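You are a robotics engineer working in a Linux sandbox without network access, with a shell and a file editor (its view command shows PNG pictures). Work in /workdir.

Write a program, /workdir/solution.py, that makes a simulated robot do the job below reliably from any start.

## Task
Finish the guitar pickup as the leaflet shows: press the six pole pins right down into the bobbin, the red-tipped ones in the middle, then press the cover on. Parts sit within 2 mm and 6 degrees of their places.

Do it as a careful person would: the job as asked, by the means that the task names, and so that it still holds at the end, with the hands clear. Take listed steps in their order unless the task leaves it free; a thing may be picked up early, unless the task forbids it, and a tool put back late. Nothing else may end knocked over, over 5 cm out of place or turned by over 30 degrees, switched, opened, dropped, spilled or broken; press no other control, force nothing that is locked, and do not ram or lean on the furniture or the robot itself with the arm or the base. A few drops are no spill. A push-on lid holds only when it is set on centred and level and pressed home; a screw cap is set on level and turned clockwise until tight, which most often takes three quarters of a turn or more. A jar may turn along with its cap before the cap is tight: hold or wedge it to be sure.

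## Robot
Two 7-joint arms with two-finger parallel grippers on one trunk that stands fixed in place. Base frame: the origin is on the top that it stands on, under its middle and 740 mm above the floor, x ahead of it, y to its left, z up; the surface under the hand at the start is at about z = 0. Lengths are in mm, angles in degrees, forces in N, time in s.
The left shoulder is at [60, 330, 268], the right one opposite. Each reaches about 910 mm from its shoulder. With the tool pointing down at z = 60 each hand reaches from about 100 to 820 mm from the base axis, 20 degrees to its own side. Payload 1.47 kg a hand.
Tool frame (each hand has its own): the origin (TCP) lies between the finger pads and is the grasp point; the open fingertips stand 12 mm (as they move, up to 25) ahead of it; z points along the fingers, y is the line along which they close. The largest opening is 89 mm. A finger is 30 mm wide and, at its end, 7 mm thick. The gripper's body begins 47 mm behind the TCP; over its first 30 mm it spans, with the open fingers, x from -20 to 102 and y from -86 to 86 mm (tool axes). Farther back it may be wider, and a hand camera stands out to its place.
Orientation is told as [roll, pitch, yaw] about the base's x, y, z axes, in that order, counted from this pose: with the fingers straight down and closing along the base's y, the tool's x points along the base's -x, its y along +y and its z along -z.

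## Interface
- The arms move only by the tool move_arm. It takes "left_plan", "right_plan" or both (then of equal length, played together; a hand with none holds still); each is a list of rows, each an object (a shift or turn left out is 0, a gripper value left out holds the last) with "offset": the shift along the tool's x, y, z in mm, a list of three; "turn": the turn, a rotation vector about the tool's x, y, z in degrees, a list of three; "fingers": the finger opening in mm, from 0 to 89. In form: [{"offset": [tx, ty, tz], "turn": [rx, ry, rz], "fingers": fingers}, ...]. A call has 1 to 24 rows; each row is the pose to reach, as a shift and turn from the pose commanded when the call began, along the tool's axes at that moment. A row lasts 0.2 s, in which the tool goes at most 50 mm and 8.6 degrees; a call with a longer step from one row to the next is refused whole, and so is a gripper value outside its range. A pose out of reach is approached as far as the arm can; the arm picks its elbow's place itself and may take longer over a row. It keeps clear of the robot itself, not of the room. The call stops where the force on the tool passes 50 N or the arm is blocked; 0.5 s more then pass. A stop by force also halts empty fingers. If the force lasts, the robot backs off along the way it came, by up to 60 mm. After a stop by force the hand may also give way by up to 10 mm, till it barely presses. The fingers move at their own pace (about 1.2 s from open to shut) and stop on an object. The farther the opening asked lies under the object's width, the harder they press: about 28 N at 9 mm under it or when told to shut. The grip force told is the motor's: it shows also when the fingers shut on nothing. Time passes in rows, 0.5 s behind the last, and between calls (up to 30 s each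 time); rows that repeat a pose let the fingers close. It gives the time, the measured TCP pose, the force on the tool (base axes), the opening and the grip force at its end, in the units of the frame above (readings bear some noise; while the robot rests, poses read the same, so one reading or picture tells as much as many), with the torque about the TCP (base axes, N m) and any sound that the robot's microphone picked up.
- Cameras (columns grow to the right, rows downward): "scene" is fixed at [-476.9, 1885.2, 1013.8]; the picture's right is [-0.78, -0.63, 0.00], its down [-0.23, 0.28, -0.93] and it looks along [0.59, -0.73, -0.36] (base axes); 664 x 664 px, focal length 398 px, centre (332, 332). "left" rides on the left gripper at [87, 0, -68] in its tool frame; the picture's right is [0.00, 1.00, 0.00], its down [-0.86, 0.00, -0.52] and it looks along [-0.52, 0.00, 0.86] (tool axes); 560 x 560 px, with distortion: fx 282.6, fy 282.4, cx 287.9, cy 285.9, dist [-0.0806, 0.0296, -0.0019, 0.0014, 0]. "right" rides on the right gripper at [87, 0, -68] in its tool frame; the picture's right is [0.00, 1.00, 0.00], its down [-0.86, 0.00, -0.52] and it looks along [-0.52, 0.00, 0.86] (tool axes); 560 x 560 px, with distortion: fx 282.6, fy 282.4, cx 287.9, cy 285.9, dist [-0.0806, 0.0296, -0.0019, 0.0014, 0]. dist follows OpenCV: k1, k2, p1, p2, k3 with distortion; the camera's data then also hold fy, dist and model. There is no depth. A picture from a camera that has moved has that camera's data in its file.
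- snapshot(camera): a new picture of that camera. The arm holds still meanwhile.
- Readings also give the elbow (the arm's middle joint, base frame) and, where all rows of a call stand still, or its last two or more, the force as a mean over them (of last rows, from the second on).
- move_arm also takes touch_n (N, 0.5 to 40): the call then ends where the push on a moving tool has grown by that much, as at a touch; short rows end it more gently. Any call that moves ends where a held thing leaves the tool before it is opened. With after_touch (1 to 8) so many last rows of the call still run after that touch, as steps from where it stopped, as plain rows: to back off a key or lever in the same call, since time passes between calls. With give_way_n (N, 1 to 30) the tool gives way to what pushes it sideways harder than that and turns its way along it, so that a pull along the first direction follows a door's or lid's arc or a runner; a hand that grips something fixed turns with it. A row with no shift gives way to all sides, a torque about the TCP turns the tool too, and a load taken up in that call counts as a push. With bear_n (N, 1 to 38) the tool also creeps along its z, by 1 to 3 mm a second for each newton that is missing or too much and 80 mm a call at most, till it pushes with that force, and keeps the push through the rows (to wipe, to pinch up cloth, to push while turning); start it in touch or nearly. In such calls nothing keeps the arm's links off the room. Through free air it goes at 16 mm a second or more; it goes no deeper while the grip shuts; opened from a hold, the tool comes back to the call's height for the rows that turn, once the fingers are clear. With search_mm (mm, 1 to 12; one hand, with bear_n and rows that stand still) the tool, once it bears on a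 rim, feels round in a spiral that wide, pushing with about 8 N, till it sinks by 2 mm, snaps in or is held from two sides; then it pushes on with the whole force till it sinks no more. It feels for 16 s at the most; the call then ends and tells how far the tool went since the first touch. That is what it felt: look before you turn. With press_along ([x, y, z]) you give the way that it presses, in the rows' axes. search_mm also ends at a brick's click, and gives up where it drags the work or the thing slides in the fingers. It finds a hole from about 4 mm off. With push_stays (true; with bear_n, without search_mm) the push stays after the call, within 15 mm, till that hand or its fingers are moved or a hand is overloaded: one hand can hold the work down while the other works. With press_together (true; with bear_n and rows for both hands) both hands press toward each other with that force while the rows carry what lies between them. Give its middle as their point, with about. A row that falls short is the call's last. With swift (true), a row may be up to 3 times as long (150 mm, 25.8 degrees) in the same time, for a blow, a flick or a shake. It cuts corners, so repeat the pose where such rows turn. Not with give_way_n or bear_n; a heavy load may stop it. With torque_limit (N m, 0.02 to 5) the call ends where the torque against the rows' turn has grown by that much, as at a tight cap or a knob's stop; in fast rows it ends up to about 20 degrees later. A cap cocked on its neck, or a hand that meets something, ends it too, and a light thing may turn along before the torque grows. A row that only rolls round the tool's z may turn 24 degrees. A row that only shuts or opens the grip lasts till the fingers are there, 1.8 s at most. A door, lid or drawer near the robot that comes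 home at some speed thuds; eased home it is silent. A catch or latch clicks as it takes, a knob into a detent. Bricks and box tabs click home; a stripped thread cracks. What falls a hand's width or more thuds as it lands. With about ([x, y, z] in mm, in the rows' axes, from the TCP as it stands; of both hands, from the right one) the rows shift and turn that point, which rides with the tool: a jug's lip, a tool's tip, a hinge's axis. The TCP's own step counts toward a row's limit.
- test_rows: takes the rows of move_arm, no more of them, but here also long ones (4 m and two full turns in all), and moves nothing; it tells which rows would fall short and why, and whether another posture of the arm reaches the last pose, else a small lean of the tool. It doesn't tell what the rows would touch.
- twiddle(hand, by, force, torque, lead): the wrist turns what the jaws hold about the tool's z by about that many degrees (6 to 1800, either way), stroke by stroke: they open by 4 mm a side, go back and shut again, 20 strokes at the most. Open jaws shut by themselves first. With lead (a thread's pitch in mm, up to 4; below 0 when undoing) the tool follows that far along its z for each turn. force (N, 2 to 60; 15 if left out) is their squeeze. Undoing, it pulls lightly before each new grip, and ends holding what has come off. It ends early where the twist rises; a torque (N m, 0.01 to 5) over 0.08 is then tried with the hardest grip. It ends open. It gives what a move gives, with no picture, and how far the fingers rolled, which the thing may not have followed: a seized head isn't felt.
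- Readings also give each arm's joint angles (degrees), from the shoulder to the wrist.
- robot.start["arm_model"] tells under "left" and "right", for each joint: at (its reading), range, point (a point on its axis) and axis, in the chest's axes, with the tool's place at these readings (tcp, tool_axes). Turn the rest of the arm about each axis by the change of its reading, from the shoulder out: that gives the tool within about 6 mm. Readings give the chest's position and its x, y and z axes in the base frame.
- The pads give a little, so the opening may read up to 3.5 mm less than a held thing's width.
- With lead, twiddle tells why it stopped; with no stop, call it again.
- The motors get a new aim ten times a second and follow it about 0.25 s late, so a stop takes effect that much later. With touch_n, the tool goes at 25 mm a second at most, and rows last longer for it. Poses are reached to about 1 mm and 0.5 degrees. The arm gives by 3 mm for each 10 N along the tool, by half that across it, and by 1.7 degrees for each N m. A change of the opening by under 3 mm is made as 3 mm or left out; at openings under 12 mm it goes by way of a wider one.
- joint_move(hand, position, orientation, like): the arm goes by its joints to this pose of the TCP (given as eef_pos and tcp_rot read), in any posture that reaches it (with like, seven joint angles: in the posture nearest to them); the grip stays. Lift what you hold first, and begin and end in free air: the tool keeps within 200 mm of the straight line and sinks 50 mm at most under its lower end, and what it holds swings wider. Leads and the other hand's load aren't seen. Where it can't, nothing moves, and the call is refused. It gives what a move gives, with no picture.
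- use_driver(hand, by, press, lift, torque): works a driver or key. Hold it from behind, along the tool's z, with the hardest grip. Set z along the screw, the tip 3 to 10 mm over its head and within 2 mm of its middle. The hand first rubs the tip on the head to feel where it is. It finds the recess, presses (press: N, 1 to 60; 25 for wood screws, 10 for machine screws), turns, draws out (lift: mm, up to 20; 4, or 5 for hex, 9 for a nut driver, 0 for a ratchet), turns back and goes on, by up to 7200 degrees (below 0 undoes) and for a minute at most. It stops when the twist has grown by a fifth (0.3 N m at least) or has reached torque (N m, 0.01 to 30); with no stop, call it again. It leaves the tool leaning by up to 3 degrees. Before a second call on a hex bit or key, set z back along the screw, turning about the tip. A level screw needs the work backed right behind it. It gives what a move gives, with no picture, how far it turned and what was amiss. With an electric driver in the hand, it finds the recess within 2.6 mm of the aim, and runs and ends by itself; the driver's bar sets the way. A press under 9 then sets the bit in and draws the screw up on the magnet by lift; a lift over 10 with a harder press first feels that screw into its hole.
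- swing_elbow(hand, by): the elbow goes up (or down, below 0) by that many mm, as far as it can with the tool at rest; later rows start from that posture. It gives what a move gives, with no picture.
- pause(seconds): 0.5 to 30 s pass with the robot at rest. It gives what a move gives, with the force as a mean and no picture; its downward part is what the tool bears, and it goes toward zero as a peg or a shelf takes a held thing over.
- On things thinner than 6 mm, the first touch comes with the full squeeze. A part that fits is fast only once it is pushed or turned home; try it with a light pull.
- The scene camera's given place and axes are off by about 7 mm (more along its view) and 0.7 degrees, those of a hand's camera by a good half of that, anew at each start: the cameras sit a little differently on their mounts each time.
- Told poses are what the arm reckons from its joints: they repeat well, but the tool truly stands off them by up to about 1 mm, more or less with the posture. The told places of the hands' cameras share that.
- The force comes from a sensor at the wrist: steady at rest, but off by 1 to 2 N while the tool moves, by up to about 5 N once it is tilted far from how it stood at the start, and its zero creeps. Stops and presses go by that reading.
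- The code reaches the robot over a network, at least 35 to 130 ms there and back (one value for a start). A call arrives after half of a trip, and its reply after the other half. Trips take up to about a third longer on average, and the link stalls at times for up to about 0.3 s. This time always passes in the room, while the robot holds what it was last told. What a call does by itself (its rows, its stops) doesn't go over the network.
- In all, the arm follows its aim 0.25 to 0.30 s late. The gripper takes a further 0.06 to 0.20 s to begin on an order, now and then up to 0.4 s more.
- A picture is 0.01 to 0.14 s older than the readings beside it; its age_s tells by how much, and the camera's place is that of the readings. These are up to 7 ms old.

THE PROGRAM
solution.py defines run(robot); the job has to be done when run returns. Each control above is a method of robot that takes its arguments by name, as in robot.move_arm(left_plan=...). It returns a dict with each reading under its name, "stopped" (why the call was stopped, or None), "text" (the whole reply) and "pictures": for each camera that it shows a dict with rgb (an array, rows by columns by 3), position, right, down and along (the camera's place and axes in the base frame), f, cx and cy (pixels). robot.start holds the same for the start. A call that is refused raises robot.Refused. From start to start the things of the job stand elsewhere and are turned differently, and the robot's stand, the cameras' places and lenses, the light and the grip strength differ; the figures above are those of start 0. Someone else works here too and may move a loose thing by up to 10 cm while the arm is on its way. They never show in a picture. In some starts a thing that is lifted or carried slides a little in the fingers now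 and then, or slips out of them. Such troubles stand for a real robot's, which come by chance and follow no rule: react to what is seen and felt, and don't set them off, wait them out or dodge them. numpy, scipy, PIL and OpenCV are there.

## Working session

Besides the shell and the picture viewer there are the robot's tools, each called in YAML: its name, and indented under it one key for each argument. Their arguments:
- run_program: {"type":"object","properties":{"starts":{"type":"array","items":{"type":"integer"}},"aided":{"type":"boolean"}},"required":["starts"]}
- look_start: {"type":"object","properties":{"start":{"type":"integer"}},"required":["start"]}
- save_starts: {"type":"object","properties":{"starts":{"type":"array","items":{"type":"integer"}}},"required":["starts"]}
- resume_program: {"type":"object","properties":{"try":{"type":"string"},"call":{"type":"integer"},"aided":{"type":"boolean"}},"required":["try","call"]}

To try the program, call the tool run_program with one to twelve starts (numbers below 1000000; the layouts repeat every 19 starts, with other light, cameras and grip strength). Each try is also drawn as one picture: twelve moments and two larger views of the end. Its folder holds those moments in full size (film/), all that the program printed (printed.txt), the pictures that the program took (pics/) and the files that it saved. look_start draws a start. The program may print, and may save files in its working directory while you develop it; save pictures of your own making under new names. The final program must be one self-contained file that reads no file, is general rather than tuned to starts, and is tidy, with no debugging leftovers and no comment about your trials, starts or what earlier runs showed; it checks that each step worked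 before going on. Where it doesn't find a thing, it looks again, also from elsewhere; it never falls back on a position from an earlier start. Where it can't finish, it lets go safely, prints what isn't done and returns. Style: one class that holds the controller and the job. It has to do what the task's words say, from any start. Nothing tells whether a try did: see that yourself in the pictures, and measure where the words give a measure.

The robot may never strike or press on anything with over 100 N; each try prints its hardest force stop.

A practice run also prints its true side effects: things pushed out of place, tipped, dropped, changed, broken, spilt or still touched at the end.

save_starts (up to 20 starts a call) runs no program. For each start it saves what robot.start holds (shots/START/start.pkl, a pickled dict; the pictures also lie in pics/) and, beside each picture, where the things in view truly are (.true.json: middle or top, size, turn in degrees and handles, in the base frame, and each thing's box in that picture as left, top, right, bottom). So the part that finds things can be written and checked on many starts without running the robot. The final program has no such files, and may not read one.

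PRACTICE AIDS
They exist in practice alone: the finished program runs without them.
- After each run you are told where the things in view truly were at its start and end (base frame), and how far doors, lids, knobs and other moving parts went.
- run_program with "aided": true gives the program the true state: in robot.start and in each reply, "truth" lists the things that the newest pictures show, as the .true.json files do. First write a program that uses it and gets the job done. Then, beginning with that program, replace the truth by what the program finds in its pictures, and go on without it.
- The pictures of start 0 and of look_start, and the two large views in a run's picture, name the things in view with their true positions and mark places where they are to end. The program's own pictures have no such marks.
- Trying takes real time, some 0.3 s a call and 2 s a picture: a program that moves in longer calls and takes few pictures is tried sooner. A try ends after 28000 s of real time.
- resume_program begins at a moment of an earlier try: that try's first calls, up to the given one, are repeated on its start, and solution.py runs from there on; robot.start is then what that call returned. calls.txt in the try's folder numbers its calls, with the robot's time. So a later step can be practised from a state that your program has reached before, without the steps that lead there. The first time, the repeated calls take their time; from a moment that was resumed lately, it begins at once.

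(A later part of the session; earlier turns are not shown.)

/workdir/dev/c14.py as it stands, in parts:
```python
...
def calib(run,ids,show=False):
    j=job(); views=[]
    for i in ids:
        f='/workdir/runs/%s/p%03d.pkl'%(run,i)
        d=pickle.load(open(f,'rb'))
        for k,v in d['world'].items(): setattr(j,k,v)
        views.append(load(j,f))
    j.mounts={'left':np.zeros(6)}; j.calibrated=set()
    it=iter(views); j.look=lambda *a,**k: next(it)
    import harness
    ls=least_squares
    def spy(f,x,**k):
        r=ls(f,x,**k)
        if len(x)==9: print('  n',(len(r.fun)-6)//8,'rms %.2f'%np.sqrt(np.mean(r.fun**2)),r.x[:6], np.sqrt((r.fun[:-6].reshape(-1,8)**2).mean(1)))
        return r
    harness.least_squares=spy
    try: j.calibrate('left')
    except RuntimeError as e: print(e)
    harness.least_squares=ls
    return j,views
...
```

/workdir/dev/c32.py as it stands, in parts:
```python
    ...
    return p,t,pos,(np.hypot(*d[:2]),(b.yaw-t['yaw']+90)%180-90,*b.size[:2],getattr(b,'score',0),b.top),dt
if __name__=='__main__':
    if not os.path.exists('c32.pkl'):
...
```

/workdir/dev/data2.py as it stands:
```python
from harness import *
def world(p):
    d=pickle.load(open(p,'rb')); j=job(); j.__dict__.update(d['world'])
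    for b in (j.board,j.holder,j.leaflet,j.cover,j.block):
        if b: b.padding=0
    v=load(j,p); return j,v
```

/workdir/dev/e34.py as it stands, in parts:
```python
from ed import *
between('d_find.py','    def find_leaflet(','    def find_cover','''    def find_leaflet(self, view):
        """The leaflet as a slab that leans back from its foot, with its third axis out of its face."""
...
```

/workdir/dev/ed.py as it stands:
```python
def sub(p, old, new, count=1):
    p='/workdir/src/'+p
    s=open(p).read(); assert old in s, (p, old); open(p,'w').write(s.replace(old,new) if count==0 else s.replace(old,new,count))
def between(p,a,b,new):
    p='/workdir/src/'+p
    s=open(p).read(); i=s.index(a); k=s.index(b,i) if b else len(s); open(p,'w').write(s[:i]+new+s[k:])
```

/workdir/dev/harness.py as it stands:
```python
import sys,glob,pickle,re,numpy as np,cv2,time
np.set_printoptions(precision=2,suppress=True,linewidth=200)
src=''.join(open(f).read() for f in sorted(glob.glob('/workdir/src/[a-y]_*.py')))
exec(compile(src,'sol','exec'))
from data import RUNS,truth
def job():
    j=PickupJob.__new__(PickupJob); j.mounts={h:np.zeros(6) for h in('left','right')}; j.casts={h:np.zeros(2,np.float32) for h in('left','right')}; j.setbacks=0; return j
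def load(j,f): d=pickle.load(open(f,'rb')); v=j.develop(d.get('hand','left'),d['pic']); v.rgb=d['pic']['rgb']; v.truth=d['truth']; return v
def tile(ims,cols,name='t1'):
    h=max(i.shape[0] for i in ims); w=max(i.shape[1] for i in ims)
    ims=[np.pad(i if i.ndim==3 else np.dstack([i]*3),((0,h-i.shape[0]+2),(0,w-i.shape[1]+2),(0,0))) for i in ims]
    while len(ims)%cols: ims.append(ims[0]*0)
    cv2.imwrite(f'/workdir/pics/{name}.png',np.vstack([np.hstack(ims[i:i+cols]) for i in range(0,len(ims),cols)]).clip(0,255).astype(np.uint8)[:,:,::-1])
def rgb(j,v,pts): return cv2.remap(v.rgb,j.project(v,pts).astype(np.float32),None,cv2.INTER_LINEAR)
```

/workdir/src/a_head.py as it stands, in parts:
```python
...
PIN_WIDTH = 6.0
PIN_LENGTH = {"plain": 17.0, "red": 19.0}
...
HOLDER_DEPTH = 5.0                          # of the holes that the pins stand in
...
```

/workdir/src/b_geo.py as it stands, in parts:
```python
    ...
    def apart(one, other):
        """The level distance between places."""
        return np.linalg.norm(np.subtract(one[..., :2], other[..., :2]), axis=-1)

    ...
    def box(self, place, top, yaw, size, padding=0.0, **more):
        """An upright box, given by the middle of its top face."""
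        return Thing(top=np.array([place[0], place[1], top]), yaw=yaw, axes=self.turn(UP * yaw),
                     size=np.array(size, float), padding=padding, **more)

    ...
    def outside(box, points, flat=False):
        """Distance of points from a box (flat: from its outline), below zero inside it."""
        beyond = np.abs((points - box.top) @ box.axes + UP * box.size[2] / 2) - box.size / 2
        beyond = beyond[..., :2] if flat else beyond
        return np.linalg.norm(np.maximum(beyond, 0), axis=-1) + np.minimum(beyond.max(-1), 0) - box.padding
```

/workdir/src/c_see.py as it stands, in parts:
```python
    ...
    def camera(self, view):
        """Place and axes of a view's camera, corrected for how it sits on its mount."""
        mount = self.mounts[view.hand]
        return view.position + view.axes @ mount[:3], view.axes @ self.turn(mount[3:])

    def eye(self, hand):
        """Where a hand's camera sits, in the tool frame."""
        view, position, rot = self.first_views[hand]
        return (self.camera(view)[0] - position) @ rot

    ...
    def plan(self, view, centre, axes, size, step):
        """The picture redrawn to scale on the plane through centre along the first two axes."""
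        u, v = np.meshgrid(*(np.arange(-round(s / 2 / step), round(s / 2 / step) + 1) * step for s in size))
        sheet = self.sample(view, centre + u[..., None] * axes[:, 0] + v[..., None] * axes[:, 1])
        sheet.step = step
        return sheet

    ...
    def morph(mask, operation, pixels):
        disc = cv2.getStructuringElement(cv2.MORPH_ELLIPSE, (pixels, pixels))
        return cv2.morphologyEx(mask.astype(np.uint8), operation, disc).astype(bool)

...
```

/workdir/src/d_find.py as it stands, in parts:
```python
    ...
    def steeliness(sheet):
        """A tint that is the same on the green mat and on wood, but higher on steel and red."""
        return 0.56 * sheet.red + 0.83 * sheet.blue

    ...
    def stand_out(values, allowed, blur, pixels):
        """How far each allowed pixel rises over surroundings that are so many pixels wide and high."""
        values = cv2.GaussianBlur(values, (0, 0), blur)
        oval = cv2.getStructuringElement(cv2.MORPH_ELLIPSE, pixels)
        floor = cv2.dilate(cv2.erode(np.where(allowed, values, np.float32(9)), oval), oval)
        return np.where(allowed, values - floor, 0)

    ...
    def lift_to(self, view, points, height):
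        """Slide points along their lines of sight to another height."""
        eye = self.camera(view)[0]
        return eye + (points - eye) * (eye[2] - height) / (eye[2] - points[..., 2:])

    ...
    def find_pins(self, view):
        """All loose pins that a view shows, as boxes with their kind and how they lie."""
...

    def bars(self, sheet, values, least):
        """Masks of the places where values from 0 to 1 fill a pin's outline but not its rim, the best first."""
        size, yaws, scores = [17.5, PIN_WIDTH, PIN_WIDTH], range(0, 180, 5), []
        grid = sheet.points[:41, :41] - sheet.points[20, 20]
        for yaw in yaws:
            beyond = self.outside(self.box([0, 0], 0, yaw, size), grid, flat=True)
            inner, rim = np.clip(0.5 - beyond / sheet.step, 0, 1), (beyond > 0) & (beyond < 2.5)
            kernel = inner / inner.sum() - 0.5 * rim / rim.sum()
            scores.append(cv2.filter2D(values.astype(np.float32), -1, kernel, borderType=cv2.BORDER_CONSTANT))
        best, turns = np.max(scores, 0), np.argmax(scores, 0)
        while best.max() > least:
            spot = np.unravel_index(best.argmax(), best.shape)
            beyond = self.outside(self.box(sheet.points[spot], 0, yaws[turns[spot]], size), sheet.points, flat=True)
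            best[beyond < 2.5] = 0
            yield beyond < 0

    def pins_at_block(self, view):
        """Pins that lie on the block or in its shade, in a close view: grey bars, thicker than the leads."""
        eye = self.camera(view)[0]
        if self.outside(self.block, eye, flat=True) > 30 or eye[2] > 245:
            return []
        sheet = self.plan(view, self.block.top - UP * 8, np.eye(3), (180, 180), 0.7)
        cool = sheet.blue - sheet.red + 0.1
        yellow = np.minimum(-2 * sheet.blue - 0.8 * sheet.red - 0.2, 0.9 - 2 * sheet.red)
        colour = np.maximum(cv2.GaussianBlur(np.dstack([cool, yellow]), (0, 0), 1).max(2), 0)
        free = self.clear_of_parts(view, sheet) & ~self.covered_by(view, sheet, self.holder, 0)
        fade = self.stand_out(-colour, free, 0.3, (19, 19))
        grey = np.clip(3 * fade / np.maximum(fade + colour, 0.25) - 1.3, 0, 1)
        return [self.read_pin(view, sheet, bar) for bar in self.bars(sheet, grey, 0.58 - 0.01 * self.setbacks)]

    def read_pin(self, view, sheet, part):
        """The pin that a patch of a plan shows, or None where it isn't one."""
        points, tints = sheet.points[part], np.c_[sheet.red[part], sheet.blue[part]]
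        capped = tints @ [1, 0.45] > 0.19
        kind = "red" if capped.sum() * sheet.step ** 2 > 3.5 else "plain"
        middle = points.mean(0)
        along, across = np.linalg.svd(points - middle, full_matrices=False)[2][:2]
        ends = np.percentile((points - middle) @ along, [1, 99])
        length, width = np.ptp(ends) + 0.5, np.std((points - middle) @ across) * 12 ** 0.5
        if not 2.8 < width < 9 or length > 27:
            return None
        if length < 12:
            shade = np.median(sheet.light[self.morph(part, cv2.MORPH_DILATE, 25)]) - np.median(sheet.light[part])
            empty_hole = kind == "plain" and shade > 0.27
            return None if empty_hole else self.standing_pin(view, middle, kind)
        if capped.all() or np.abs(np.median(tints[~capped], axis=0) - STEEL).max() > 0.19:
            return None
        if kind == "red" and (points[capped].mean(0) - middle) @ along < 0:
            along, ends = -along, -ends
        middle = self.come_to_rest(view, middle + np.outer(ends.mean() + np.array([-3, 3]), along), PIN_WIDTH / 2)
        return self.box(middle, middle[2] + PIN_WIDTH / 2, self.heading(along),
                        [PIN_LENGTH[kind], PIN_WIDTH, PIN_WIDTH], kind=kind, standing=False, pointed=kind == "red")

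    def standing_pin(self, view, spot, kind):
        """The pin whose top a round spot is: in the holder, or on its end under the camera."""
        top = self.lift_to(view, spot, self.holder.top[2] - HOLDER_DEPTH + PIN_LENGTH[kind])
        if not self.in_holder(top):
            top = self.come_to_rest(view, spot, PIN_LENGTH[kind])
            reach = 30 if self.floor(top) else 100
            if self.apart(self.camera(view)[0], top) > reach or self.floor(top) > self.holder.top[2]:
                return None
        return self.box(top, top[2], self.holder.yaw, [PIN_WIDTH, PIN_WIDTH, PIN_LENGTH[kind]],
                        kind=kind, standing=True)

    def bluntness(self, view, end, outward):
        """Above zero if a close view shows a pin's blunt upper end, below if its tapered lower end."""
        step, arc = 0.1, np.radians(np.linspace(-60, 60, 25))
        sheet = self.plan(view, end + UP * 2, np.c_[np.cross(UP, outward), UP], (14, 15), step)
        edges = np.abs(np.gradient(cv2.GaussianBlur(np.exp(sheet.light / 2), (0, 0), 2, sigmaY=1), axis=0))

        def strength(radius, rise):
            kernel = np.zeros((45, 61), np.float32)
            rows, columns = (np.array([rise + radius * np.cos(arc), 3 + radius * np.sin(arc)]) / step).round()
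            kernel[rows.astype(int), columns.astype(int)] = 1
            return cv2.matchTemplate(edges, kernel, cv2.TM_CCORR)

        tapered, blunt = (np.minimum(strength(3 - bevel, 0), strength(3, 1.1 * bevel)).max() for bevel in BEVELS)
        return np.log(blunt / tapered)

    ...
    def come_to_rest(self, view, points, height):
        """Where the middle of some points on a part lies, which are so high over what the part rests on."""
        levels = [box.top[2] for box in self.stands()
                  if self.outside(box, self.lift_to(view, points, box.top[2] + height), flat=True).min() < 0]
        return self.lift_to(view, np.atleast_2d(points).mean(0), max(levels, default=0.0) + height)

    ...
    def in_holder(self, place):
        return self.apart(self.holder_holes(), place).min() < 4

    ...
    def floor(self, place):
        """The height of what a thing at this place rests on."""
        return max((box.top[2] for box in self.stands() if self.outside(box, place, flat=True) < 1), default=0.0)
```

run_program:
  starts: [128,129,130,131,132,133,134,135,136,137,138,139]
  aided: true

```text
start 128: the program ran to its end; ended at 778 s after 433 calls; force stops 0; side effects: none; picture: runs/036_start128/film.png
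truly, at the start (base frame, mm): clamped pickup bobbin middle [225.0, -74.0, 29.0], turned 12.0 degrees; plain pole pin middle [229.0, 144.0, 22.0], turned -90.0 degrees; plain pole pin middle [229.0, 96.0, 22.0], turned -90.0 degrees; red-tipped pole pin middle [150.0, 125.0, 3.0], turned 139.0 degrees; red-tipped pole pin middle [311.0, 67.0, 13.0], turned -78.0 degrees; plain pole pin middle [259.0, 201.0, 3.0], turned 159.0 degrees; plain pole pin middle [261.0, 120.0, 22.0], turned -90.0 degrees; cream pickup cover middle [234.0, -174.0, 17.0], turned 116.0 degrees; pickup leaflet middle [521.0, 40.0, 133.0], turned -103.0 degrees; pickup board middle [255.0, -10.0, 9.0], turned -90.0 degrees
truly, at the end (base frame, mm): clamped pickup bobbin middle [225.0, -74.0, 29.0], turned 12.0 degrees; plain pole pin middle [210.0, -77.0, 41.0], turned 101.0 degrees; plain pole pin middle [200.0, -79.0, 41.0], turned -168.0 degrees; red-tipped pole pin middle [230.0, -73.0, 42.0], turned 46.0 degrees; red-tipped pole pin middle [220.0, -75.0, 42.0], turned 175.0 degrees; plain pole pin middle [251.0, -69.0, 41.0], turned 20.0 degrees; plain pole pin middle [240.0, -71.0, 41.0], turned -168.0 degrees; cream pickup cover middle [225.0, -74.0, 41.0], turned 12.0 degrees; pickup board middle [255.0, -10.0, 9.0], turned -90.0 degrees; pickup leaflet middle [521.0, 40.0, 133.0], turned -103.0 degrees
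Looking again: the red pin left the fingers.

start 129: the program ran to its end; ended at 531 s after 316 calls; force stops 0; side effects: none; picture: runs/036_start129/film.png
truly, at the start (base frame, mm): clamped pickup bobbin middle [245.0, -10.0, 29.0], turned -90.0 degrees; plain pole pin middle [229.0, 144.0, 22.0], turned -90.0 degrees; plain pole pin middle [229.0, 96.0, 22.0], turned -90.0 degrees; red-tipped pole pin middle [229.0, 120.0, 23.0], turned -90.0 degrees; red-tipped pole pin middle [261.0, 96.0, 23.0], turned -90.0 degrees; plain pole pin middle [281.0, 158.0, 13.0], turned 4.0 degrees; plain pole pin middle [261.0, 120.0, 22.0], turned -90.0 degrees; cream pickup cover middle [271.0, -169.0, 17.0], turned -175.0 degrees; pickup leaflet middle [502.0, -74.0, 133.0], turned -86.0 degrees; pickup board middle [255.0, -10.0, 9.0], turned -90.0 degrees
truly, at the end (base frame, mm): clamped pickup bobbin middle [245.0, -10.0, 29.0], turned -90.0 degrees; plain pole pin middle [245.0, 5.0, 41.0], turned -162.0 degrees; plain pole pin middle [245.0, 16.0, 41.0], turned -90.0 degrees; red-tipped pole pin middle [245.0, -15.0, 42.0], turned 153.0 degrees; red-tipped pole pin middle [245.0, -5.0, 42.0], turned -90.0 degrees; plain pole pin middle [245.0, -36.0, 41.0], turned -78.0 degrees; plain pole pin middle [245.0, -26.0, 41.0], turned -89.0 degrees; cream pickup cover middle [245.0, -10.0, 41.0], turned 90.0 degrees; pickup board middle [255.0, -10.0, 9.0], turned -90.0 degrees; pickup leaflet middle [502.0, -74.0, 133.0], turned -86.0 degrees

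start 130: the program ran to its end; ended at 1093 s after 584 calls; force stops 0; side effects: none; picture: runs/036_start130/film.png
truly, at the start (base frame, mm): clamped pickup bobbin middle [245.0, -60.0, 29.0], turned -90.0 degrees; red-tipped pole pin middle [229.0, 70.0, 23.0], turned -90.0 degrees; red-tipped pole pin middle [256.0, 22.0, 13.0], turned -144.0 degrees; plain pole pin middle [250.0, 139.0, 3.0], turned 94.0 degrees; plain pole pin middle [261.0, 70.0, 22.0], turned -90.0 degrees; cream pickup cover middle [314.0, -207.0, 17.0], turned 70.0 degrees; pickup leaflet middle [508.0, -65.0, 133.0], turned -101.0 degrees; pickup board middle [255.0, -60.0, 9.0], turned -90.0 degrees
truly, at the end (base frame, mm): clamped pickup bobbin middle [245.0, -78.0, 29.0], turned -90.0 degrees; plain pole pin middle [245.0, -63.0, 41.0], turned -91.0 degrees; plain pole pin middle [245.0, -104.0, 41.0], turned -105.0 degrees; red-tipped pole pin middle [245.0, -73.0, 42.0], turned -90.0 degrees; red-tipped pole pin middle [245.0, -84.0, 42.0], turned -78.0 degrees; plain pole pin middle [245.0, -52.0, 41.0], turned 168.0 degrees; plain pole pin middle [245.0, -94.0, 41.0], turned -90.0 degrees; cream pickup cover middle [245.0, -78.0, 41.0], turned 90.0 degrees; pickup board middle [255.0, -60.0, 9.0], turned -90.0 degrees; pickup leaflet middle [508.0, -65.0, 133.0], turned -101.0 degrees
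Looking again: the fingers didn't get the plain pin.
Looking again: the plain pin left the fingers.

start 131: the program ran to its end; ended at 1145 s after 574 calls; force stops 0; side effects: none; picture: runs/036_start131/film.png
truly, at the start (base frame, mm): clamped pickup bobbin middle [253.0, -16.0, 29.0], turned -86.0 degrees; plain pole pin middle [234.0, 182.0, 3.0], turned -137.0 degrees; plain pole pin middle [230.0, 89.0, 22.0], turned -86.0 degrees; red-tipped pole pin middle [227.0, 155.0, 13.0], turned -123.0 degrees; red-tipped pole pin middle [315.0, 25.0, 13.0], turned 171.0 degrees; plain pole pin middle [310.0, 171.0, 13.0], turned -160.0 degrees; plain pole pin middle [260.0, 115.0, 22.0], turned -86.0 degrees; cream pickup cover middle [201.0, -128.0, 17.0], turned -6.0 degrees; pickup leaflet middle [547.0, 47.0, 133.0], turned -89.0 degrees; pickup board middle [263.0, -15.0, 9.0], turned -86.0 degrees
truly, at the end (base frame, mm): clamped pickup bobbin middle [253.0, -16.0, 29.0], turned -86.0 degrees; plain pole pin middle [251.0, 10.0, 41.0], turned 36.0 degrees; plain pole pin middle [254.0, -32.0, 41.0], turned -71.0 degrees; red-tipped pole pin middle [253.0, -22.0, 42.0], turned -134.0 degrees; red-tipped pole pin middle [253.0, -11.0, 42.0], turned 63.0 degrees; plain pole pin middle [255.0, -42.0, 41.0], turned 38.0 degrees; plain pole pin middle [252.0, -1.0, 41.0], turned 124.0 degrees; cream pickup cover middle [253.0, -16.0, 41.0], turned 94.0 degrees; pickup board middle [263.0, -16.0, 9.0], turned -86.0 degrees; pickup leaflet middle [547.0, 47.0, 133.0], turned -89.0 degrees
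Looking again: the red pin left the fingers.
Looking again: the plain pin left the fingers.
Looking again: the plain pin left the fingers.

start 132: the program ran to its end; ended at 1442 s after 781 calls; force stops 0; side effects: none; picture: runs/036_start132/film.png
truly, at the start (base frame, mm): clamped pickup bobbin middle [256.0, -210.0, 29.0], turned -110.0 degrees; plain pole pin middle [229.0, -53.0, 22.0], turned -91.0 degrees; plain pole pin middle [228.0, -101.0, 22.0], turned -91.0 degrees; red-tipped pole pin middle [229.0, -77.0, 23.0], turned -91.0 degrees; red-tipped pole pin middle [338.0, -134.0, 13.0], turned -110.0 degrees; plain pole pin middle [272.0, -11.0, 3.0], turned 69.0 degrees; plain pole pin middle [301.0, -80.0, 13.0], turned 121.0 degrees; cream pickup cover middle [249.0, -407.0, 14.0], turned -146.0 degrees; pickup leaflet middle [520.0, -311.0, 133.0], turned -96.0 degrees; pickup board middle [253.0, -207.0, 9.0], turned -91.0 degrees
truly, at the end (base frame, mm): clamped pickup bobbin middle [255.0, -206.0, 29.0], turned -110.0 degrees; plain pole pin middle [250.0, -221.0, 41.0], turned -111.0 degrees; plain pole pin middle [260.0, -192.0, 41.0], turned -110.0 degrees; red-tipped pole pin middle [253.0, -211.0, 42.0], turned -127.0 degrees; red-tipped pole pin middle [257.0, -201.0, 42.0], turned -123.0 degrees; plain pole pin middle [264.0, -182.0, 41.0], turned 110.0 degrees; plain pole pin middle [246.0, -231.0, 41.0], turned -153.0 degrees; cream pickup cover middle [255.0, -206.0, 41.0], turned 71.0 degrees; pickup board middle [253.0, -207.0, 9.0], turned -91.0 degrees; pickup leaflet middle [520.0, -311.0, 133.0], turned -96.0 degrees
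Looking again: there is no room to take the plain pin.
Looking again: there is no room to take the plain pin.
Looking again: there is no room to take the plain pin.
Looking again: the plain pin left the fingers.
Looking again: the plain pin left the fingers.
Looking again: the cover doesn't find its seat.

start 133: the program ran to its end; ended at 2124 s after 959 calls; force stops 0; side effects: none; picture: runs/036_start133/film.png
truly, at the start (base frame, mm): clamped pickup bobbin middle [297.0, -76.0, 29.0], turned -138.0 degrees; plain pole pin middle [217.0, 157.0, 22.0], turned -85.0 degrees; plain pole pin middle [221.0, 109.0, 22.0], turned -85.0 degrees; red-tipped pole pin middle [219.0, 133.0, 23.0], turned -85.0 degrees; red-tipped pole pin middle [253.0, 112.0, 23.0], turned -85.0 degrees; plain pole pin middle [317.0, 160.0, 13.0], turned 6.0 degrees; plain pole pin middle [251.0, 136.0, 22.0], turned -85.0 degrees; cream pickup cover middle [306.0, -202.0, 10.0], turned -1.0 degrees; pickup leaflet middle [510.0, -57.0, 133.0], turned -94.0 degrees; pickup board middle [257.0, 6.0, 9.0], turned -85.0 degrees
truly, at the end (base frame, mm): clamped pickup bobbin middle [297.0, -76.0, 29.0], turned -138.0 degrees; plain pole pin middle [277.0, -94.0, 41.0], turned 62.0 degrees; plain pole pin middle [255.0, 70.0, 19.0], turned -179.0 degrees; red-tipped pole pin middle [301.0, -73.0, 42.0], turned 132.0 degrees; red-tipped pole pin middle [293.0, -80.0, 42.0], turned -139.0 degrees; plain pole pin middle [308.0, -66.0, 41.0], turned 160.0 degrees; plain pole pin middle [285.0, -87.0, 41.0], turned 110.0 degrees; cream pickup cover middle [306.0, -202.0, 10.0], turned -1.0 degrees; pickup leaflet middle [510.0, -57.0, 133.0], turned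 -94.0 degrees; pickup board middle [257.0, 6.0, 9.0], turned -85.0 degrees
Looking again: the plain pin left the fingers.
Looking again: the plain pin left the fingers.
Looking again: no plain pin is to be had.
Looking again: no plain pin is to be had.
Looking again: no plain pin is to be had.
Looking again: no plain pin is to be had.
Looking again: no plain pin is to be had.
Looking again: no plain pin is to be had.
Looking again: no plain pin is to be had.
Looking again: no plain pin is to be had.
Looking again: no plain pin is to be had.
Looking again: no plain pin is to be had.
Looking again: no plain pin is to be had.
Looking again: no plain pin is to be had.
Not done: 1 pins and the cover are not pressed home.

start 134: the program ran to its end; ended at 584 s after 340 calls; force stops 0; side effects: none; picture: runs/036_start134/film.png
truly, at the start (base frame, mm): clamped pickup bobbin middle [248.0, -106.0, 29.0], turned -88.0 degrees; plain pole pin middle [228.0, 47.0, 22.0], turned -88.0 degrees; plain pole pin middle [229.0, -1.0, 22.0], turned -88.0 degrees; red-tipped pole pin middle [228.0, 23.0, 23.0], turned -88.0 degrees; red-tipped pole pin middle [261.0, 0.0, 23.0], turned -88.0 degrees; plain pole pin middle [329.0, 82.0, 13.0], turned -127.0 degrees; plain pole pin middle [260.0, 24.0, 22.0], turned -88.0 degrees; cream pickup cover middle [310.0, -219.0, 17.0], turned -142.0 degrees; pickup leaflet middle [547.0, -94.0, 133.0], turned -92.0 degrees; pickup board middle [258.0, -106.0, 9.0], turned -88.0 degrees
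truly, at the end (base frame, mm): clamped pickup bobbin middle [248.0, -107.0, 29.0], turned -88.0 degrees; plain pole pin middle [248.0, -91.0, 41.0], turned -89.0 degrees; plain pole pin middle [247.0, -81.0, 41.0], turned -89.0 degrees; red-tipped pole pin middle [248.0, -112.0, 42.0], turned -89.0 degrees; red-tipped pole pin middle [248.0, -102.0, 42.0], turned -89.0 degrees; plain pole pin middle [249.0, -133.0, 41.0], turned -80.0 degrees; plain pole pin middle [248.0, -122.0, 41.0], turned -89.0 degrees; cream pickup cover middle [248.0, -107.0, 41.0], turned -88.0 degrees; pickup board middle [258.0, -106.0, 9.0], turned -88.0 degrees; pickup leaflet middle [547.0, -94.0, 133.0], turned -92.0 degrees

start 135: the program ran to its end; ended at 777 s after 440 calls; force stops 0; side effects: none; picture: runs/036_start135/film.png
truly, at the start (base frame, mm): clamped pickup bobbin middle [244.0, -30.0, 29.0], turned -170.0 degrees; plain pole pin middle [230.0, 151.0, 22.0], turned -90.0 degrees; plain pole pin middle [243.0, 75.0, 13.0], turned -86.0 degrees; red-tipped pole pin middle [200.0, 165.0, 13.0], turned -85.0 degrees; red-tipped pole pin middle [262.0, 103.0, 23.0], turned -90.0 degrees; plain pole pin middle [317.0, 145.0, 13.0], turned -99.0 degrees; plain pole pin middle [262.0, 127.0, 22.0], turned -90.0 degrees; cream pickup cover middle [252.0, -179.0, 17.0], turned 108.0 degrees; pickup leaflet middle [516.0, -118.0, 133.0], turned -85.0 degrees; pickup board middle [256.0, -3.0, 9.0], turned -90.0 degrees
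truly, at the end (base frame, mm): clamped pickup bobbin middle [244.0, -31.0, 29.0], turned -170.0 degrees; plain pole pin middle [259.0, -28.0, 41.0], turned 175.0 degrees; plain pole pin middle [218.0, -35.0, 41.0], turned -157.0 degrees; red-tipped pole pin middle [249.0, -30.0, 42.0], turned -162.0 degrees; red-tipped pole pin middle [239.0, -31.0, 42.0], turned 168.0 degrees; plain pole pin middle [270.0, -26.0, 41.0], turned 166.0 degrees; plain pole pin middle [229.0, -33.0, 41.0], turned -170.0 degrees; cream pickup cover middle [244.0, -31.0, 41.0], turned 10.0 degrees; pickup board middle [256.0, -3.0, 9.0], turned -90.0 degrees; pickup leaflet middle [516.0, -118.0, 133.0], turned -85.0 degrees

start 136: the program ran to its end; ended at 859 s after 450 calls; force stops 0; side effects: none; picture: runs/036_start136/film.png
truly, at the start (base frame, mm): clamped pickup bobbin middle [243.0, -65.0, 29.0], turned -95.0 degrees; plain pole pin middle [239.0, 90.0, 22.0], turned -95.0 degrees; plain pole pin middle [235.0, 42.0, 22.0], turned -95.0 degrees; red-tipped pole pin middle [237.0, 66.0, 23.0], turned -95.0 degrees; red-tipped pole pin middle [276.0, 22.0, 13.0], turned -107.0 degrees; plain pole pin middle [336.0, 51.0, 13.0], turned 176.0 degrees; plain pole pin middle [313.0, 44.0, 13.0], turned 138.0 degrees; cream pickup cover middle [183.0, -182.0, 17.0], turned -123.0 degrees; pickup leaflet middle [517.0, -200.0, 133.0], turned -99.0 degrees; pickup board middle [253.0, -65.0, 9.0], turned -95.0 degrees
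truly, at the end (base frame, mm): clamped pickup bobbin middle [242.0, -83.0, 29.0], turned -94.0 degrees; plain pole pin middle [241.0, -98.0, 41.0], turned -94.0 degrees; plain pole pin middle [243.0, -67.0, 41.0], turned -95.0 degrees; red-tipped pole pin middle [241.0, -88.0, 42.0], turned -94.0 degrees; red-tipped pole pin middle [242.0, -77.0, 42.0], turned -111.0 degrees; plain pole pin middle [240.0, -109.0, 41.0], turned 73.0 degrees; plain pole pin middle [244.0, -57.0, 41.0], turned -113.0 degrees; cream pickup cover middle [242.0, -83.0, 41.0], turned -94.0 degrees; pickup board middle [253.0, -66.0, 9.0], turned -95.0 degrees; pickup leaflet middle [517.0, -200.0, 133.0], turned -99.0 degrees
Looking again: the fingers didn't get the plain pin.

start 137: the program ran to its end; ended at 1317 s after 635 calls; force stops 0; side effects: none; picture: runs/036_start137/film.png
truly, at the start (base frame, mm): clamped pickup bobbin middle [245.0, -10.0, 29.0], turned -90.0 degrees; plain pole pin middle [186.0, 169.0, 13.0], turned -95.0 degrees; plain pole pin middle [221.0, 73.0, 13.0], turned -119.0 degrees; red-tipped pole pin middle [209.0, 161.0, 13.0], turned 74.0 degrees; red-tipped pole pin middle [261.0, 96.0, 23.0], turned -90.0 degrees; plain pole pin middle [303.0, 191.0, 3.0], turned -158.0 degrees; plain pole pin middle [300.0, 102.0, 13.0], turned -124.0 degrees; cream pickup cover middle [210.0, -121.0, 17.0], turned 7.0 degrees; pickup leaflet middle [517.0, -84.0, 133.0], turned -76.0 degrees; pickup board middle [255.0, -10.0, 9.0], turned -90.0 degrees
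truly, at the end (base frame, mm): clamped pickup bobbin middle [245.0, -29.0, 29.0], turned -90.0 degrees; plain pole pin middle [245.0, -55.0, 41.0], turned -101.0 degrees; plain pole pin middle [244.0, -3.0, 41.0], turned -138.0 degrees; red-tipped pole pin middle [245.0, -24.0, 42.0], turned -83.0 degrees; red-tipped pole pin middle [245.0, -35.0, 42.0], turned -90.0 degrees; plain pole pin middle [245.0, -45.0, 41.0], turned 63.0 degrees; plain pole pin middle [245.0, -14.0, 41.0], turned -40.0 degrees; cream pickup cover middle [245.0, -29.0, 41.0], turned 90.0 degrees; pickup board middle [255.0, -10.0, 9.0], turned -90.0 degrees; pickup leaflet middle [517.0, -84.0, 133.0], turned -76.0 degrees
Looking again: there is no room to take the red pin.
Looking again: there is no room to take the red pin.
Looking again: the fingers didn't get the plain pin.

start 138: the program ran to its end; ended at 854 s after 447 calls; force stops 0; side effects: none; picture: runs/036_start138/film.png
truly, at the start (base frame, mm): clamped pickup bobbin middle [246.0, -23.0, 29.0], turned -90.0 degrees; plain pole pin middle [229.0, 131.0, 22.0], turned -90.0 degrees; plain pole pin middle [230.0, 83.0, 22.0], turned -90.0 degrees; red-tipped pole pin middle [198.0, 149.0, 13.0], turned -160.0 degrees; red-tipped pole pin middle [262.0, 83.0, 23.0], turned -90.0 degrees; plain pole pin middle [326.0, 192.0, 3.0], turned 11.0 degrees; plain pole pin middle [300.0, 96.0, 13.0], turned -155.0 degrees; cream pickup cover middle [233.0, -185.0, 17.0], turned -4.0 degrees; pickup leaflet middle [512.0, -108.0, 133.0], turned -102.0 degrees; pickup board middle [256.0, -23.0, 9.0], turned -90.0 degrees
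truly, at the end (base frame, mm): clamped pickup bobbin middle [247.0, -23.0, 29.0], turned -90.0 degrees; plain pole pin middle [246.0, -8.0, 41.0], turned 91.0 degrees; plain pole pin middle [247.0, -39.0, 41.0], turned 91.0 degrees; red-tipped pole pin middle [246.0, -28.0, 42.0], turned 71.0 degrees; red-tipped pole pin middle [246.0, -18.0, 42.0], turned 89.0 degrees; plain pole pin middle [246.0, 3.0, 41.0], turned -71.0 degrees; plain pole pin middle [247.0, -49.0, 41.0], turned -114.0 degrees; cream pickup cover middle [247.0, -23.0, 41.0], turned 90.0 degrees; pickup board middle [256.0, -23.0, 9.0], turned -90.0 degrees; pickup leaflet middle [512.0, -108.0, 133.0], turned -102.0 degrees

start 139: the program ran to its end; ended at 574 s after 343 calls; force stops 0; side effects: none; picture: runs/036_start139/film.png
truly, at the start (base frame, mm): clamped pickup bobbin middle [245.0, -110.0, 29.0], turned -90.0 degrees; plain pole pin middle [229.0, -4.0, 22.0], turned -90.0 degrees; red-tipped pole pin middle [229.0, 20.0, 23.0], turned -90.0 degrees; red-tipped pole pin middle [261.0, -4.0, 23.0], turned -90.0 degrees; plain pole pin middle [318.0, 79.0, 13.0], turned -123.0 degrees; plain pole pin middle [261.0, 20.0, 22.0], turned -90.0 degrees; cream pickup cover middle [273.0, -222.0, 17.0], turned -43.0 degrees; pickup leaflet middle [526.0, -12.0, 133.0], turned -81.0 degrees; pickup board middle [255.0, -110.0, 9.0], turned -90.0 degrees
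truly, at the end (base frame, mm): clamped pickup bobbin middle [245.0, -110.0, 29.0], turned -90.0 degrees; plain pole pin middle [245.0, -95.0, 41.0], turned -90.0 degrees; plain pole pin middle [245.0, -84.0, 41.0], turned -91.0 degrees; red-tipped pole pin middle [245.0, -115.0, 42.0], turned -90.0 degrees; red-tipped pole pin middle [245.0, -105.0, 42.0], turned -91.0 degrees; plain pole pin middle [245.0, -136.0, 41.0], turned -85.0 degrees; plain pole pin middle [245.0, -126.0, 41.0], turned -90.0 degrees; cream pickup cover middle [245.0, -110.0, 41.0], turned -90.0 degrees; pickup board middle [255.0, -110.0, 9.0], turned -90.0 degrees; pickup leaflet middle [526.0, -12.0, 133.0], turned -81.0 degrees
```

```bash
cd /workdir; grep -n "pic .*plain\[25[0-9], [67]" runs/036_start133/trace.txt | cut -c1-150; cd dev; cat > c37.py <<'E'
from data2 import *
run,c,lo,hi=sys.argv[1],np.array(eval(sys.argv[2]),float),int(sys.argv[3]),int(sys.argv[4])
ims=[]
for n in range(lo,hi):
    p='/workdir/runs/%s/p%03d.pkl'%(run,n); j,v=world(p); eye=j.camera(v)[0]
    if j.held or j.apart(eye,c)>140 or eye[2]>310: continue
    sheet=j.plan(v,c,np.eye(3),(70,70),0.35)
    if not sheet.seen.all(): continue
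    im=np.ascontiguousarray(rgb(j,v,sheet.points)); cv2.putText(im,'%d %s'%(n,(eye-c).astype(int)),(2,12),0,0.4,(255,255,0),1)
    ims+=[im,(j.steeliness(sheet)*600+220).clip(0,255)]
    print(n,[(x.top,x.kind,x.standing,round(x.yaw)) for x in j.find_pins(v) if j.apart(x.top,c)<30])
    if len(ims)>=12: break
tile(ims,6)
E
python3 c37.py 036_start133 255,70,19 48 90
```

```text
256: 369.8 pic 37 plain[255, 70, 19] y-179 t0;
50 []
51 []
61 []
64 []
65 []
78 []
```

View /workdir/pics/t1.png

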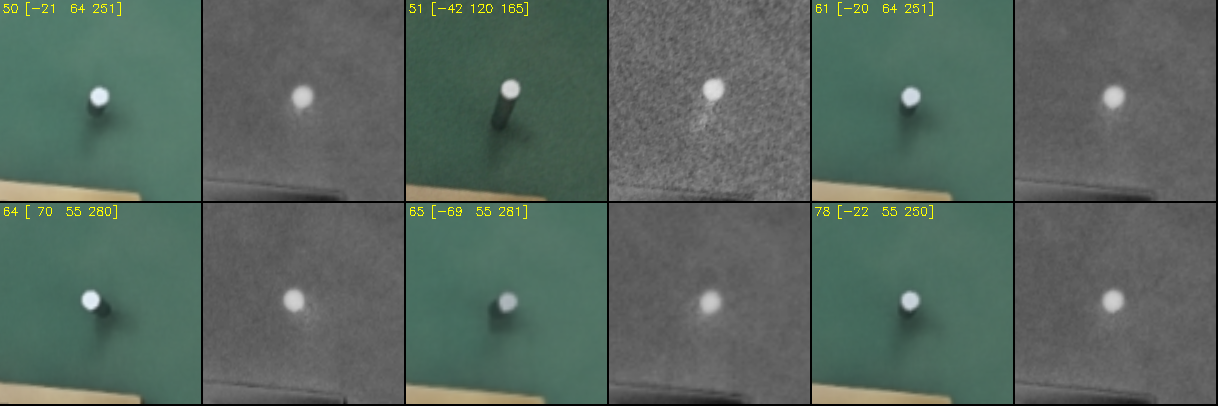

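```bash
cd /workdir; python3 - <<'E'
import sys; sys.path.insert(0,'dev')
from ed import *
sub('d_find.py','reach = 30 if self.floor(top) else 100','reach = 150')
sub('d_find.py','''            return None if empty_hole else self.standing_pin(view, middle, kind)''','''            pin = None if empty_hole else self.standing_pin(view, middle, kind)
            if pin: pin.dbg = (length, width, shade)
            return pin''')
E
cd dev; cat > c38.py <<'E'
from data2 import *
from multiprocessing import Pool
cv2.setNumThreads(1)
def one(p):
    try: j,v=world(p)
    except Exception: return None
    if not j.holder or not v.truth or not j.mounts[v.hand].any() or j.held: return None
    eye=j.camera(v)[0]
    if not 150<eye[2]<310: return None
    tb=[t for t in v.truth if t['name'].startswith('clamp')]
    if tb and j.apart(np.array(tb[0]['centre']),j.block.top)>3: return None
    j.pins_at_block=lambda v:[]
    T=[t for t in v.truth if 'pin' in t['name']]; out=[]
    for x in j.find_pins(v):
        if x.standing and not j.in_holder(x.top):
            t=min(T,key=lambda t:j.apart(np.array(t['centre']),x.top),default=None)
            good=bool(t) and j.apart(np.array(t['centre']),x.top)<5 and not 30<t['tilt']<150
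            out.append((p,x.top,good,j.apart(eye,x.top),x.kind,*x.dbg))
    return out
if __name__=='__main__':
    fs=sorted(glob.glob('/workdir/runs/03[56]_*/p*.pkl'))[::2]
    R=[r for r in Pool(2).map(one,fs,8) if r is not None]; L=sum(R,[]); pickle.dump(L,open('c38.pkl','wb'))
    print(len(R),'good',sum(l[2] for l in L),'false',sum(not l[2] for l in L))
    for g in (1,0):
        E=np.array([[l[3],*l[5:]] for l in L if l[2]==g]); print(np.percentile(E,[0,10,50,90,100],axis=0))
    ims=[];seen=set()
    for l in L:
        key=(l[0].split('/')[-2],*l[1][:2]//15)
        if l[2] or key in seen: continue
        seen.add(key); j,v=world(l[0]); im=np.ascontiguousarray(rgb(j,v,j.plan(v,l[1],np.eye(3),(44,44),0.33).points))
        cv2.putText(im,'d%d l%.0f w%.0f s%.2f'%(l[3],*l[5:]),(2,12),0,0.35,(255,255,0),1); ims.append(im)
    tile(ims[:36],9)
E
export OMP_NUM_THREADS=1 OPENBLAS_NUM_THREADS=1; time timeout 550 python3 c38.py
```

```text
568 good 49 false 13
[[  1.68   6.16   5.28  -0.9 ]
 [  2.64   6.47   5.32  -0.81]
 [ 33.96   7.27   5.64  -0.24]
 [126.83   7.83   6.11   0.16]
 [148.23   8.05   6.4    0.22]]
[[  4.68   6.37   3.55  -0.86]
 [  9.94   7.61   4.21  -0.53]
 [ 84.9   10.34   4.63  -0.04]
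 [130.82  11.13   6.53   0.19]
 [139.8   11.59   8.27   0.26]]
real	3m52.668s
user	5m33.079s
sys	1m55.575s
```

View /workdir/pics/t1.png

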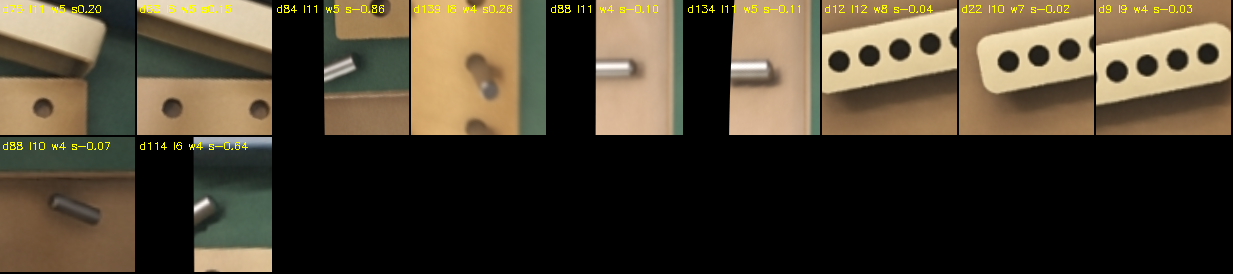

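```bash
cd /workdir; python3 - <<'E'
import sys; sys.path.insert(0,'dev')
from ed import *
sub('d_find.py','''            pin = None if empty_hole else self.standing_pin(view, middle, kind)
            if pin: pin.dbg = (length, width, shade)
            return pin''','''            return None if empty_hole else self.standing_pin(view, middle, kind)''')
between('d_find.py','    def standing_pin','    def bluntness','''    def standing_pin(self, view, spot, kind):
        """The pin whose top a round spot is: in the holder, or on its end."""
        top = self.lift_to(view, spot, self.holder.top[2] - HOLDER_DEPTH + PIN_LENGTH[kind])
        if not self.in_holder(top):
            top = self.come_to_rest(view, spot, PIN_LENGTH[kind])
        return self.box(top, top[2], self.holder.yaw, [PIN_WIDTH, PIN_WIDTH, PIN_LENGTH[kind]],
                        kind=kind, standing=True)

''')
between('d_find.py','    def bars','    def pins_at_block','''    def matches(self, sheet, values, shapes, least):
        """Masks of the places where values from 0 to 1 fill one of some flat boxes but not its rim."""
        scores = []
        for shape in shapes:
            beyond = self.outside(shape, sheet.points[:41, :41] - sheet.points[20, 20], flat=True)
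            inner, rim = np.clip(0.5 - beyond / sheet.step, 0, 1), (beyond > 0) & (beyond < 2.5)
            kernel = inner / inner.sum() - 0.5 * rim / rim.sum()
            scores.append(cv2.filter2D(values.astype(np.float32), -1, kernel, borderType=cv2.BORDER_CONSTANT))
        best, choice = np.max(scores, 0), np.argmax(scores, 0)
        while best.max() > least:
            spot = np.unravel_index(best.argmax(), best.shape)
            beyond = self.outside(shapes[choice[spot]], sheet.points - sheet.points[spot], flat=True)
            self.dbg = (best.max(), sheet.points[spot])
            best[beyond < 2.5] = 0
            yield beyond < 0

''')
sub('d_find.py','''        return [self.read_pin(view, sheet, bar) for bar in self.bars(sheet, grey, 0.58 - 0.01 * self.setbacks)]
''','''        bars = [self.box([0, 0], 0, yaw, [17.5, PIN_WIDTH, 0]) for yaw in range(0, 180, 5)]
        parts = list(self.matches(sheet, grey, bars, 0.58 - 0.01 * self.setbacks))
        grey *= ~self.morph(np.any([*parts, ~free], axis=0), cv2.MORPH_DILATE, 5)
        self.discs = [self.dbg for part in self.matches(sheet, grey, [self.box([0, 0], 0, 0, [0, 0, 0], padding=3.3)], 0.4)]
        return [self.read_pin(view, sheet, part) for part in parts]
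''')
E
cd dev; cat > c39.py <<'E'
from data2 import *
from multiprocessing import Pool
cv2.setNumThreads(1)
def one(p):
    j,v=world(p); j.discs=[]; j.pins_at_block(v)
    return [(s,p,c) for s,c in j.discs]
L=sorted(sum(Pool(2).map(one,pickle.load(open('c30.pkl','rb')),4),[]),key=lambda l:-l[0])
print(np.array([l[0] for l in L[:40]])); ims=[]
for s,p,c in L[:18]:
    j,v=world(p); im=np.ascontiguousarray(rgb(j,v,j.plan(v,c,np.eye(3),(44,44),0.33).points)); cv2.putText(im,'%.2f'%s,(2,12),0,0.4,(255,255,0),1); ims.append(im)
tile(ims,9)
for n in (50,61,64,65):
    j,v=world('/workdir/runs/036_start133/p%03d.pkl'%n); j.outside_=j.outside; j.block=j.box(j.camera(v)[0]+[0,-150,0],32,0,[400,400,22]); j.block.top[:2]=[255,20]; j.camera_=j.camera
    sheet=j.plan(v,np.array([255,70,27.]),np.eye(3),(60,60),0.7)
    cool = sheet.blue - sheet.red + 0.1
    yellow = np.minimum(-2 * sheet.blue - 0.8 * sheet.red - 0.2, 0.9 - 2 * sheet.red)
    colour = np.maximum(cv2.GaussianBlur(np.dstack([cool, yellow]), (0, 0), 1).max(2), 0)
    fade = j.stand_out(-colour, sheet.seen, 0.3, (19, 19)); grey = np.clip(3 * fade / np.maximum(fade + colour, 0.25) - 1.3, 0, 1)
    print([j.dbg for part in j.matches(sheet, grey, [j.box([0, 0], 0, 0, [0, 0, 0], padding=3.3)], 0.3)])
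E
export OMP_NUM_THREADS=1 OPENBLAS_NUM_THREADS=1; timeout 550 python3 c39.py; cd ..; for r in 130 132 136 137; do echo == $r; grep -B7 "take RAISED\|set_down RAISED" runs/036_start$r/trace.txt | grep "locate_pin\|best_grip\|RAISED\|feel\|fing=0\|shove" | cut -c1-175; done
```

```text
== 130
 516.6 feel (left, [348.7 359.7  21.3]) -> 1.99
 517.8     mv1 fing=0.0 l [348.8, 360.1, 23.2] [0.2, 67.8, 80.7] F [-0.5, -0.3, 0.8] op 0.0  
 519.8 take RAISED the fingers didn't get the plain pin
== 132
 485.3 best_grip (left, , 1.00) -> None
 485.3 best_grip (left, , 1.00) -> None
 485.3 best_grip (left, , 1.00) -> None
 485.3 best_grip (left, , 1.00) -> None
 485.3 best_grip (left, , 1.00) -> None
 485.3 best_grip (left, , 1.00) -> None
 485.3 shove_block (left, <top=[271.7 -10.2   6. ] yaw=157.72 padding=0.00 kind=plain standing=False pointed=False>, inf) -> False
 485.3 take RAISED there is no room to take the plain pin
 611.8 best_grip (right, , 1.00) -> None
 611.8 best_grip (right, , 1.00) -> None
 611.8 best_grip (right, , 1.00) -> None
 611.8 best_grip (right, , 1.00) -> None
 611.8 best_grip (right, , 1.00) -> None
 611.8 best_grip (right, , 1.00) -> None
 611.8 shove_block (right, <top=[272.7 -12.1   6. ] yaw=157.65 padding=0.00 kind=plain standing=False pointed=False>, inf) -> False
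 611.8 take RAISED there is no room to take the plain pin
 692.1 best_grip (left, , 1.00) -> None
 692.1 best_grip (left, , 1.00) -> None
 692.1 best_grip (left, , 1.00) -> None
 692.1 best_grip (left, , 1.00) -> None
 692.1 best_grip (left, , 1.00) -> None
 692.1 best_grip (left, , 1.00) -> None
 692.1 shove_block (left, <top=[272.  -10.7   6. ] yaw=160.07 padding=0.00 kind=plain standing=False pointed=False>, inf) -> False
 692.1 take RAISED there is no room to take the plain pin
== 136
 420.4 feel (left, [308.   39.6  32.6]) -> 2.80
 421.8     mv1 fing=0.0 l [308.7, 39.7, 35.4] [-0.1, 0.0, -130.1] F [0.3, 0.1, -0.2] op 0.0  
 423.9 take RAISED the fingers didn't get the plain pin
== 137
 117.4 best_grip (right, , 1.00) -> None
 117.4 best_grip (right, , 1.00) -> None
 117.4 best_grip (right, , 1.00) -> None
 117.4 best_grip (right, , 1.00) -> None
 117.4 best_grip (right, , 1.00) -> None
 117.4 best_grip (right, , 1.00) -> None
 117.4 shove_block (right, <top=[209.1 161.5  16. ] yaw=162.40 padding=0.00 kind=red standing=False pointed=True>, inf) -> False
 117.4 take RAISED there is no room to take the red pin
 172.7 best_grip (left, , 1.00) -> None
 172.7 best_grip (left, , 1.00) -> None
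 172.7 best_grip (left, , 1.00) -> None
 172.7 best_grip (left, , 1.00) -> None
 172.7 best_grip (left, , 1.00) -> None
 172.7 best_grip (left, , 1.00) -> None
 172.7 shove_block (left, <top=[209.3 160.4  16. ] yaw=161.76 padding=0.00 kind=red standing=False pointed=True>, inf) -> False
 172.7 take RAISED there is no room to take the red pin
 240.7 feel (left, [300.5 116.5  32.6]) -> 2.60
 241.7     mv1 fing=0.0 l [300.3, 115.7, 35.2] [0.1, -0.3, 84.7] F [-0.2, 0.1, 0.2] op 0.0  
 243.8 take RAISED the fingers didn't get the plain pinmultiprocessing.pool.RemoteTraceback: 
"""
Traceback (most recent call last):
  File "/workdir/dev/c39.py", line 5, in one
    j,v=world(p); j.discs=[]; j.pins_at_block(v)
                              ~~~~~~~~~~~~~~~^^^
  File "sol", line 369, in pins_at_block
  File "sol", line 314, in covered_by
AttributeError: 'NoneType' object has no attribute 'top'
"""

The above exception was the direct cause of the following exception:

Traceback (most recent call last):
  File "/workdir/dev/c39.py", line 7, in <module>
    L=sorted(sum(Pool(2).map(one,pickle.load(open('c30.pkl','rb')),4),[]),key=lambda l:-l[0])
                 ~~~~~~~~~~~^^^^^^^^^^^^^^^^^^^^^^^^^^^^^^^^^^^^^^^^^
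AttributeError: 'NoneType' object has no attribute 'top'
```

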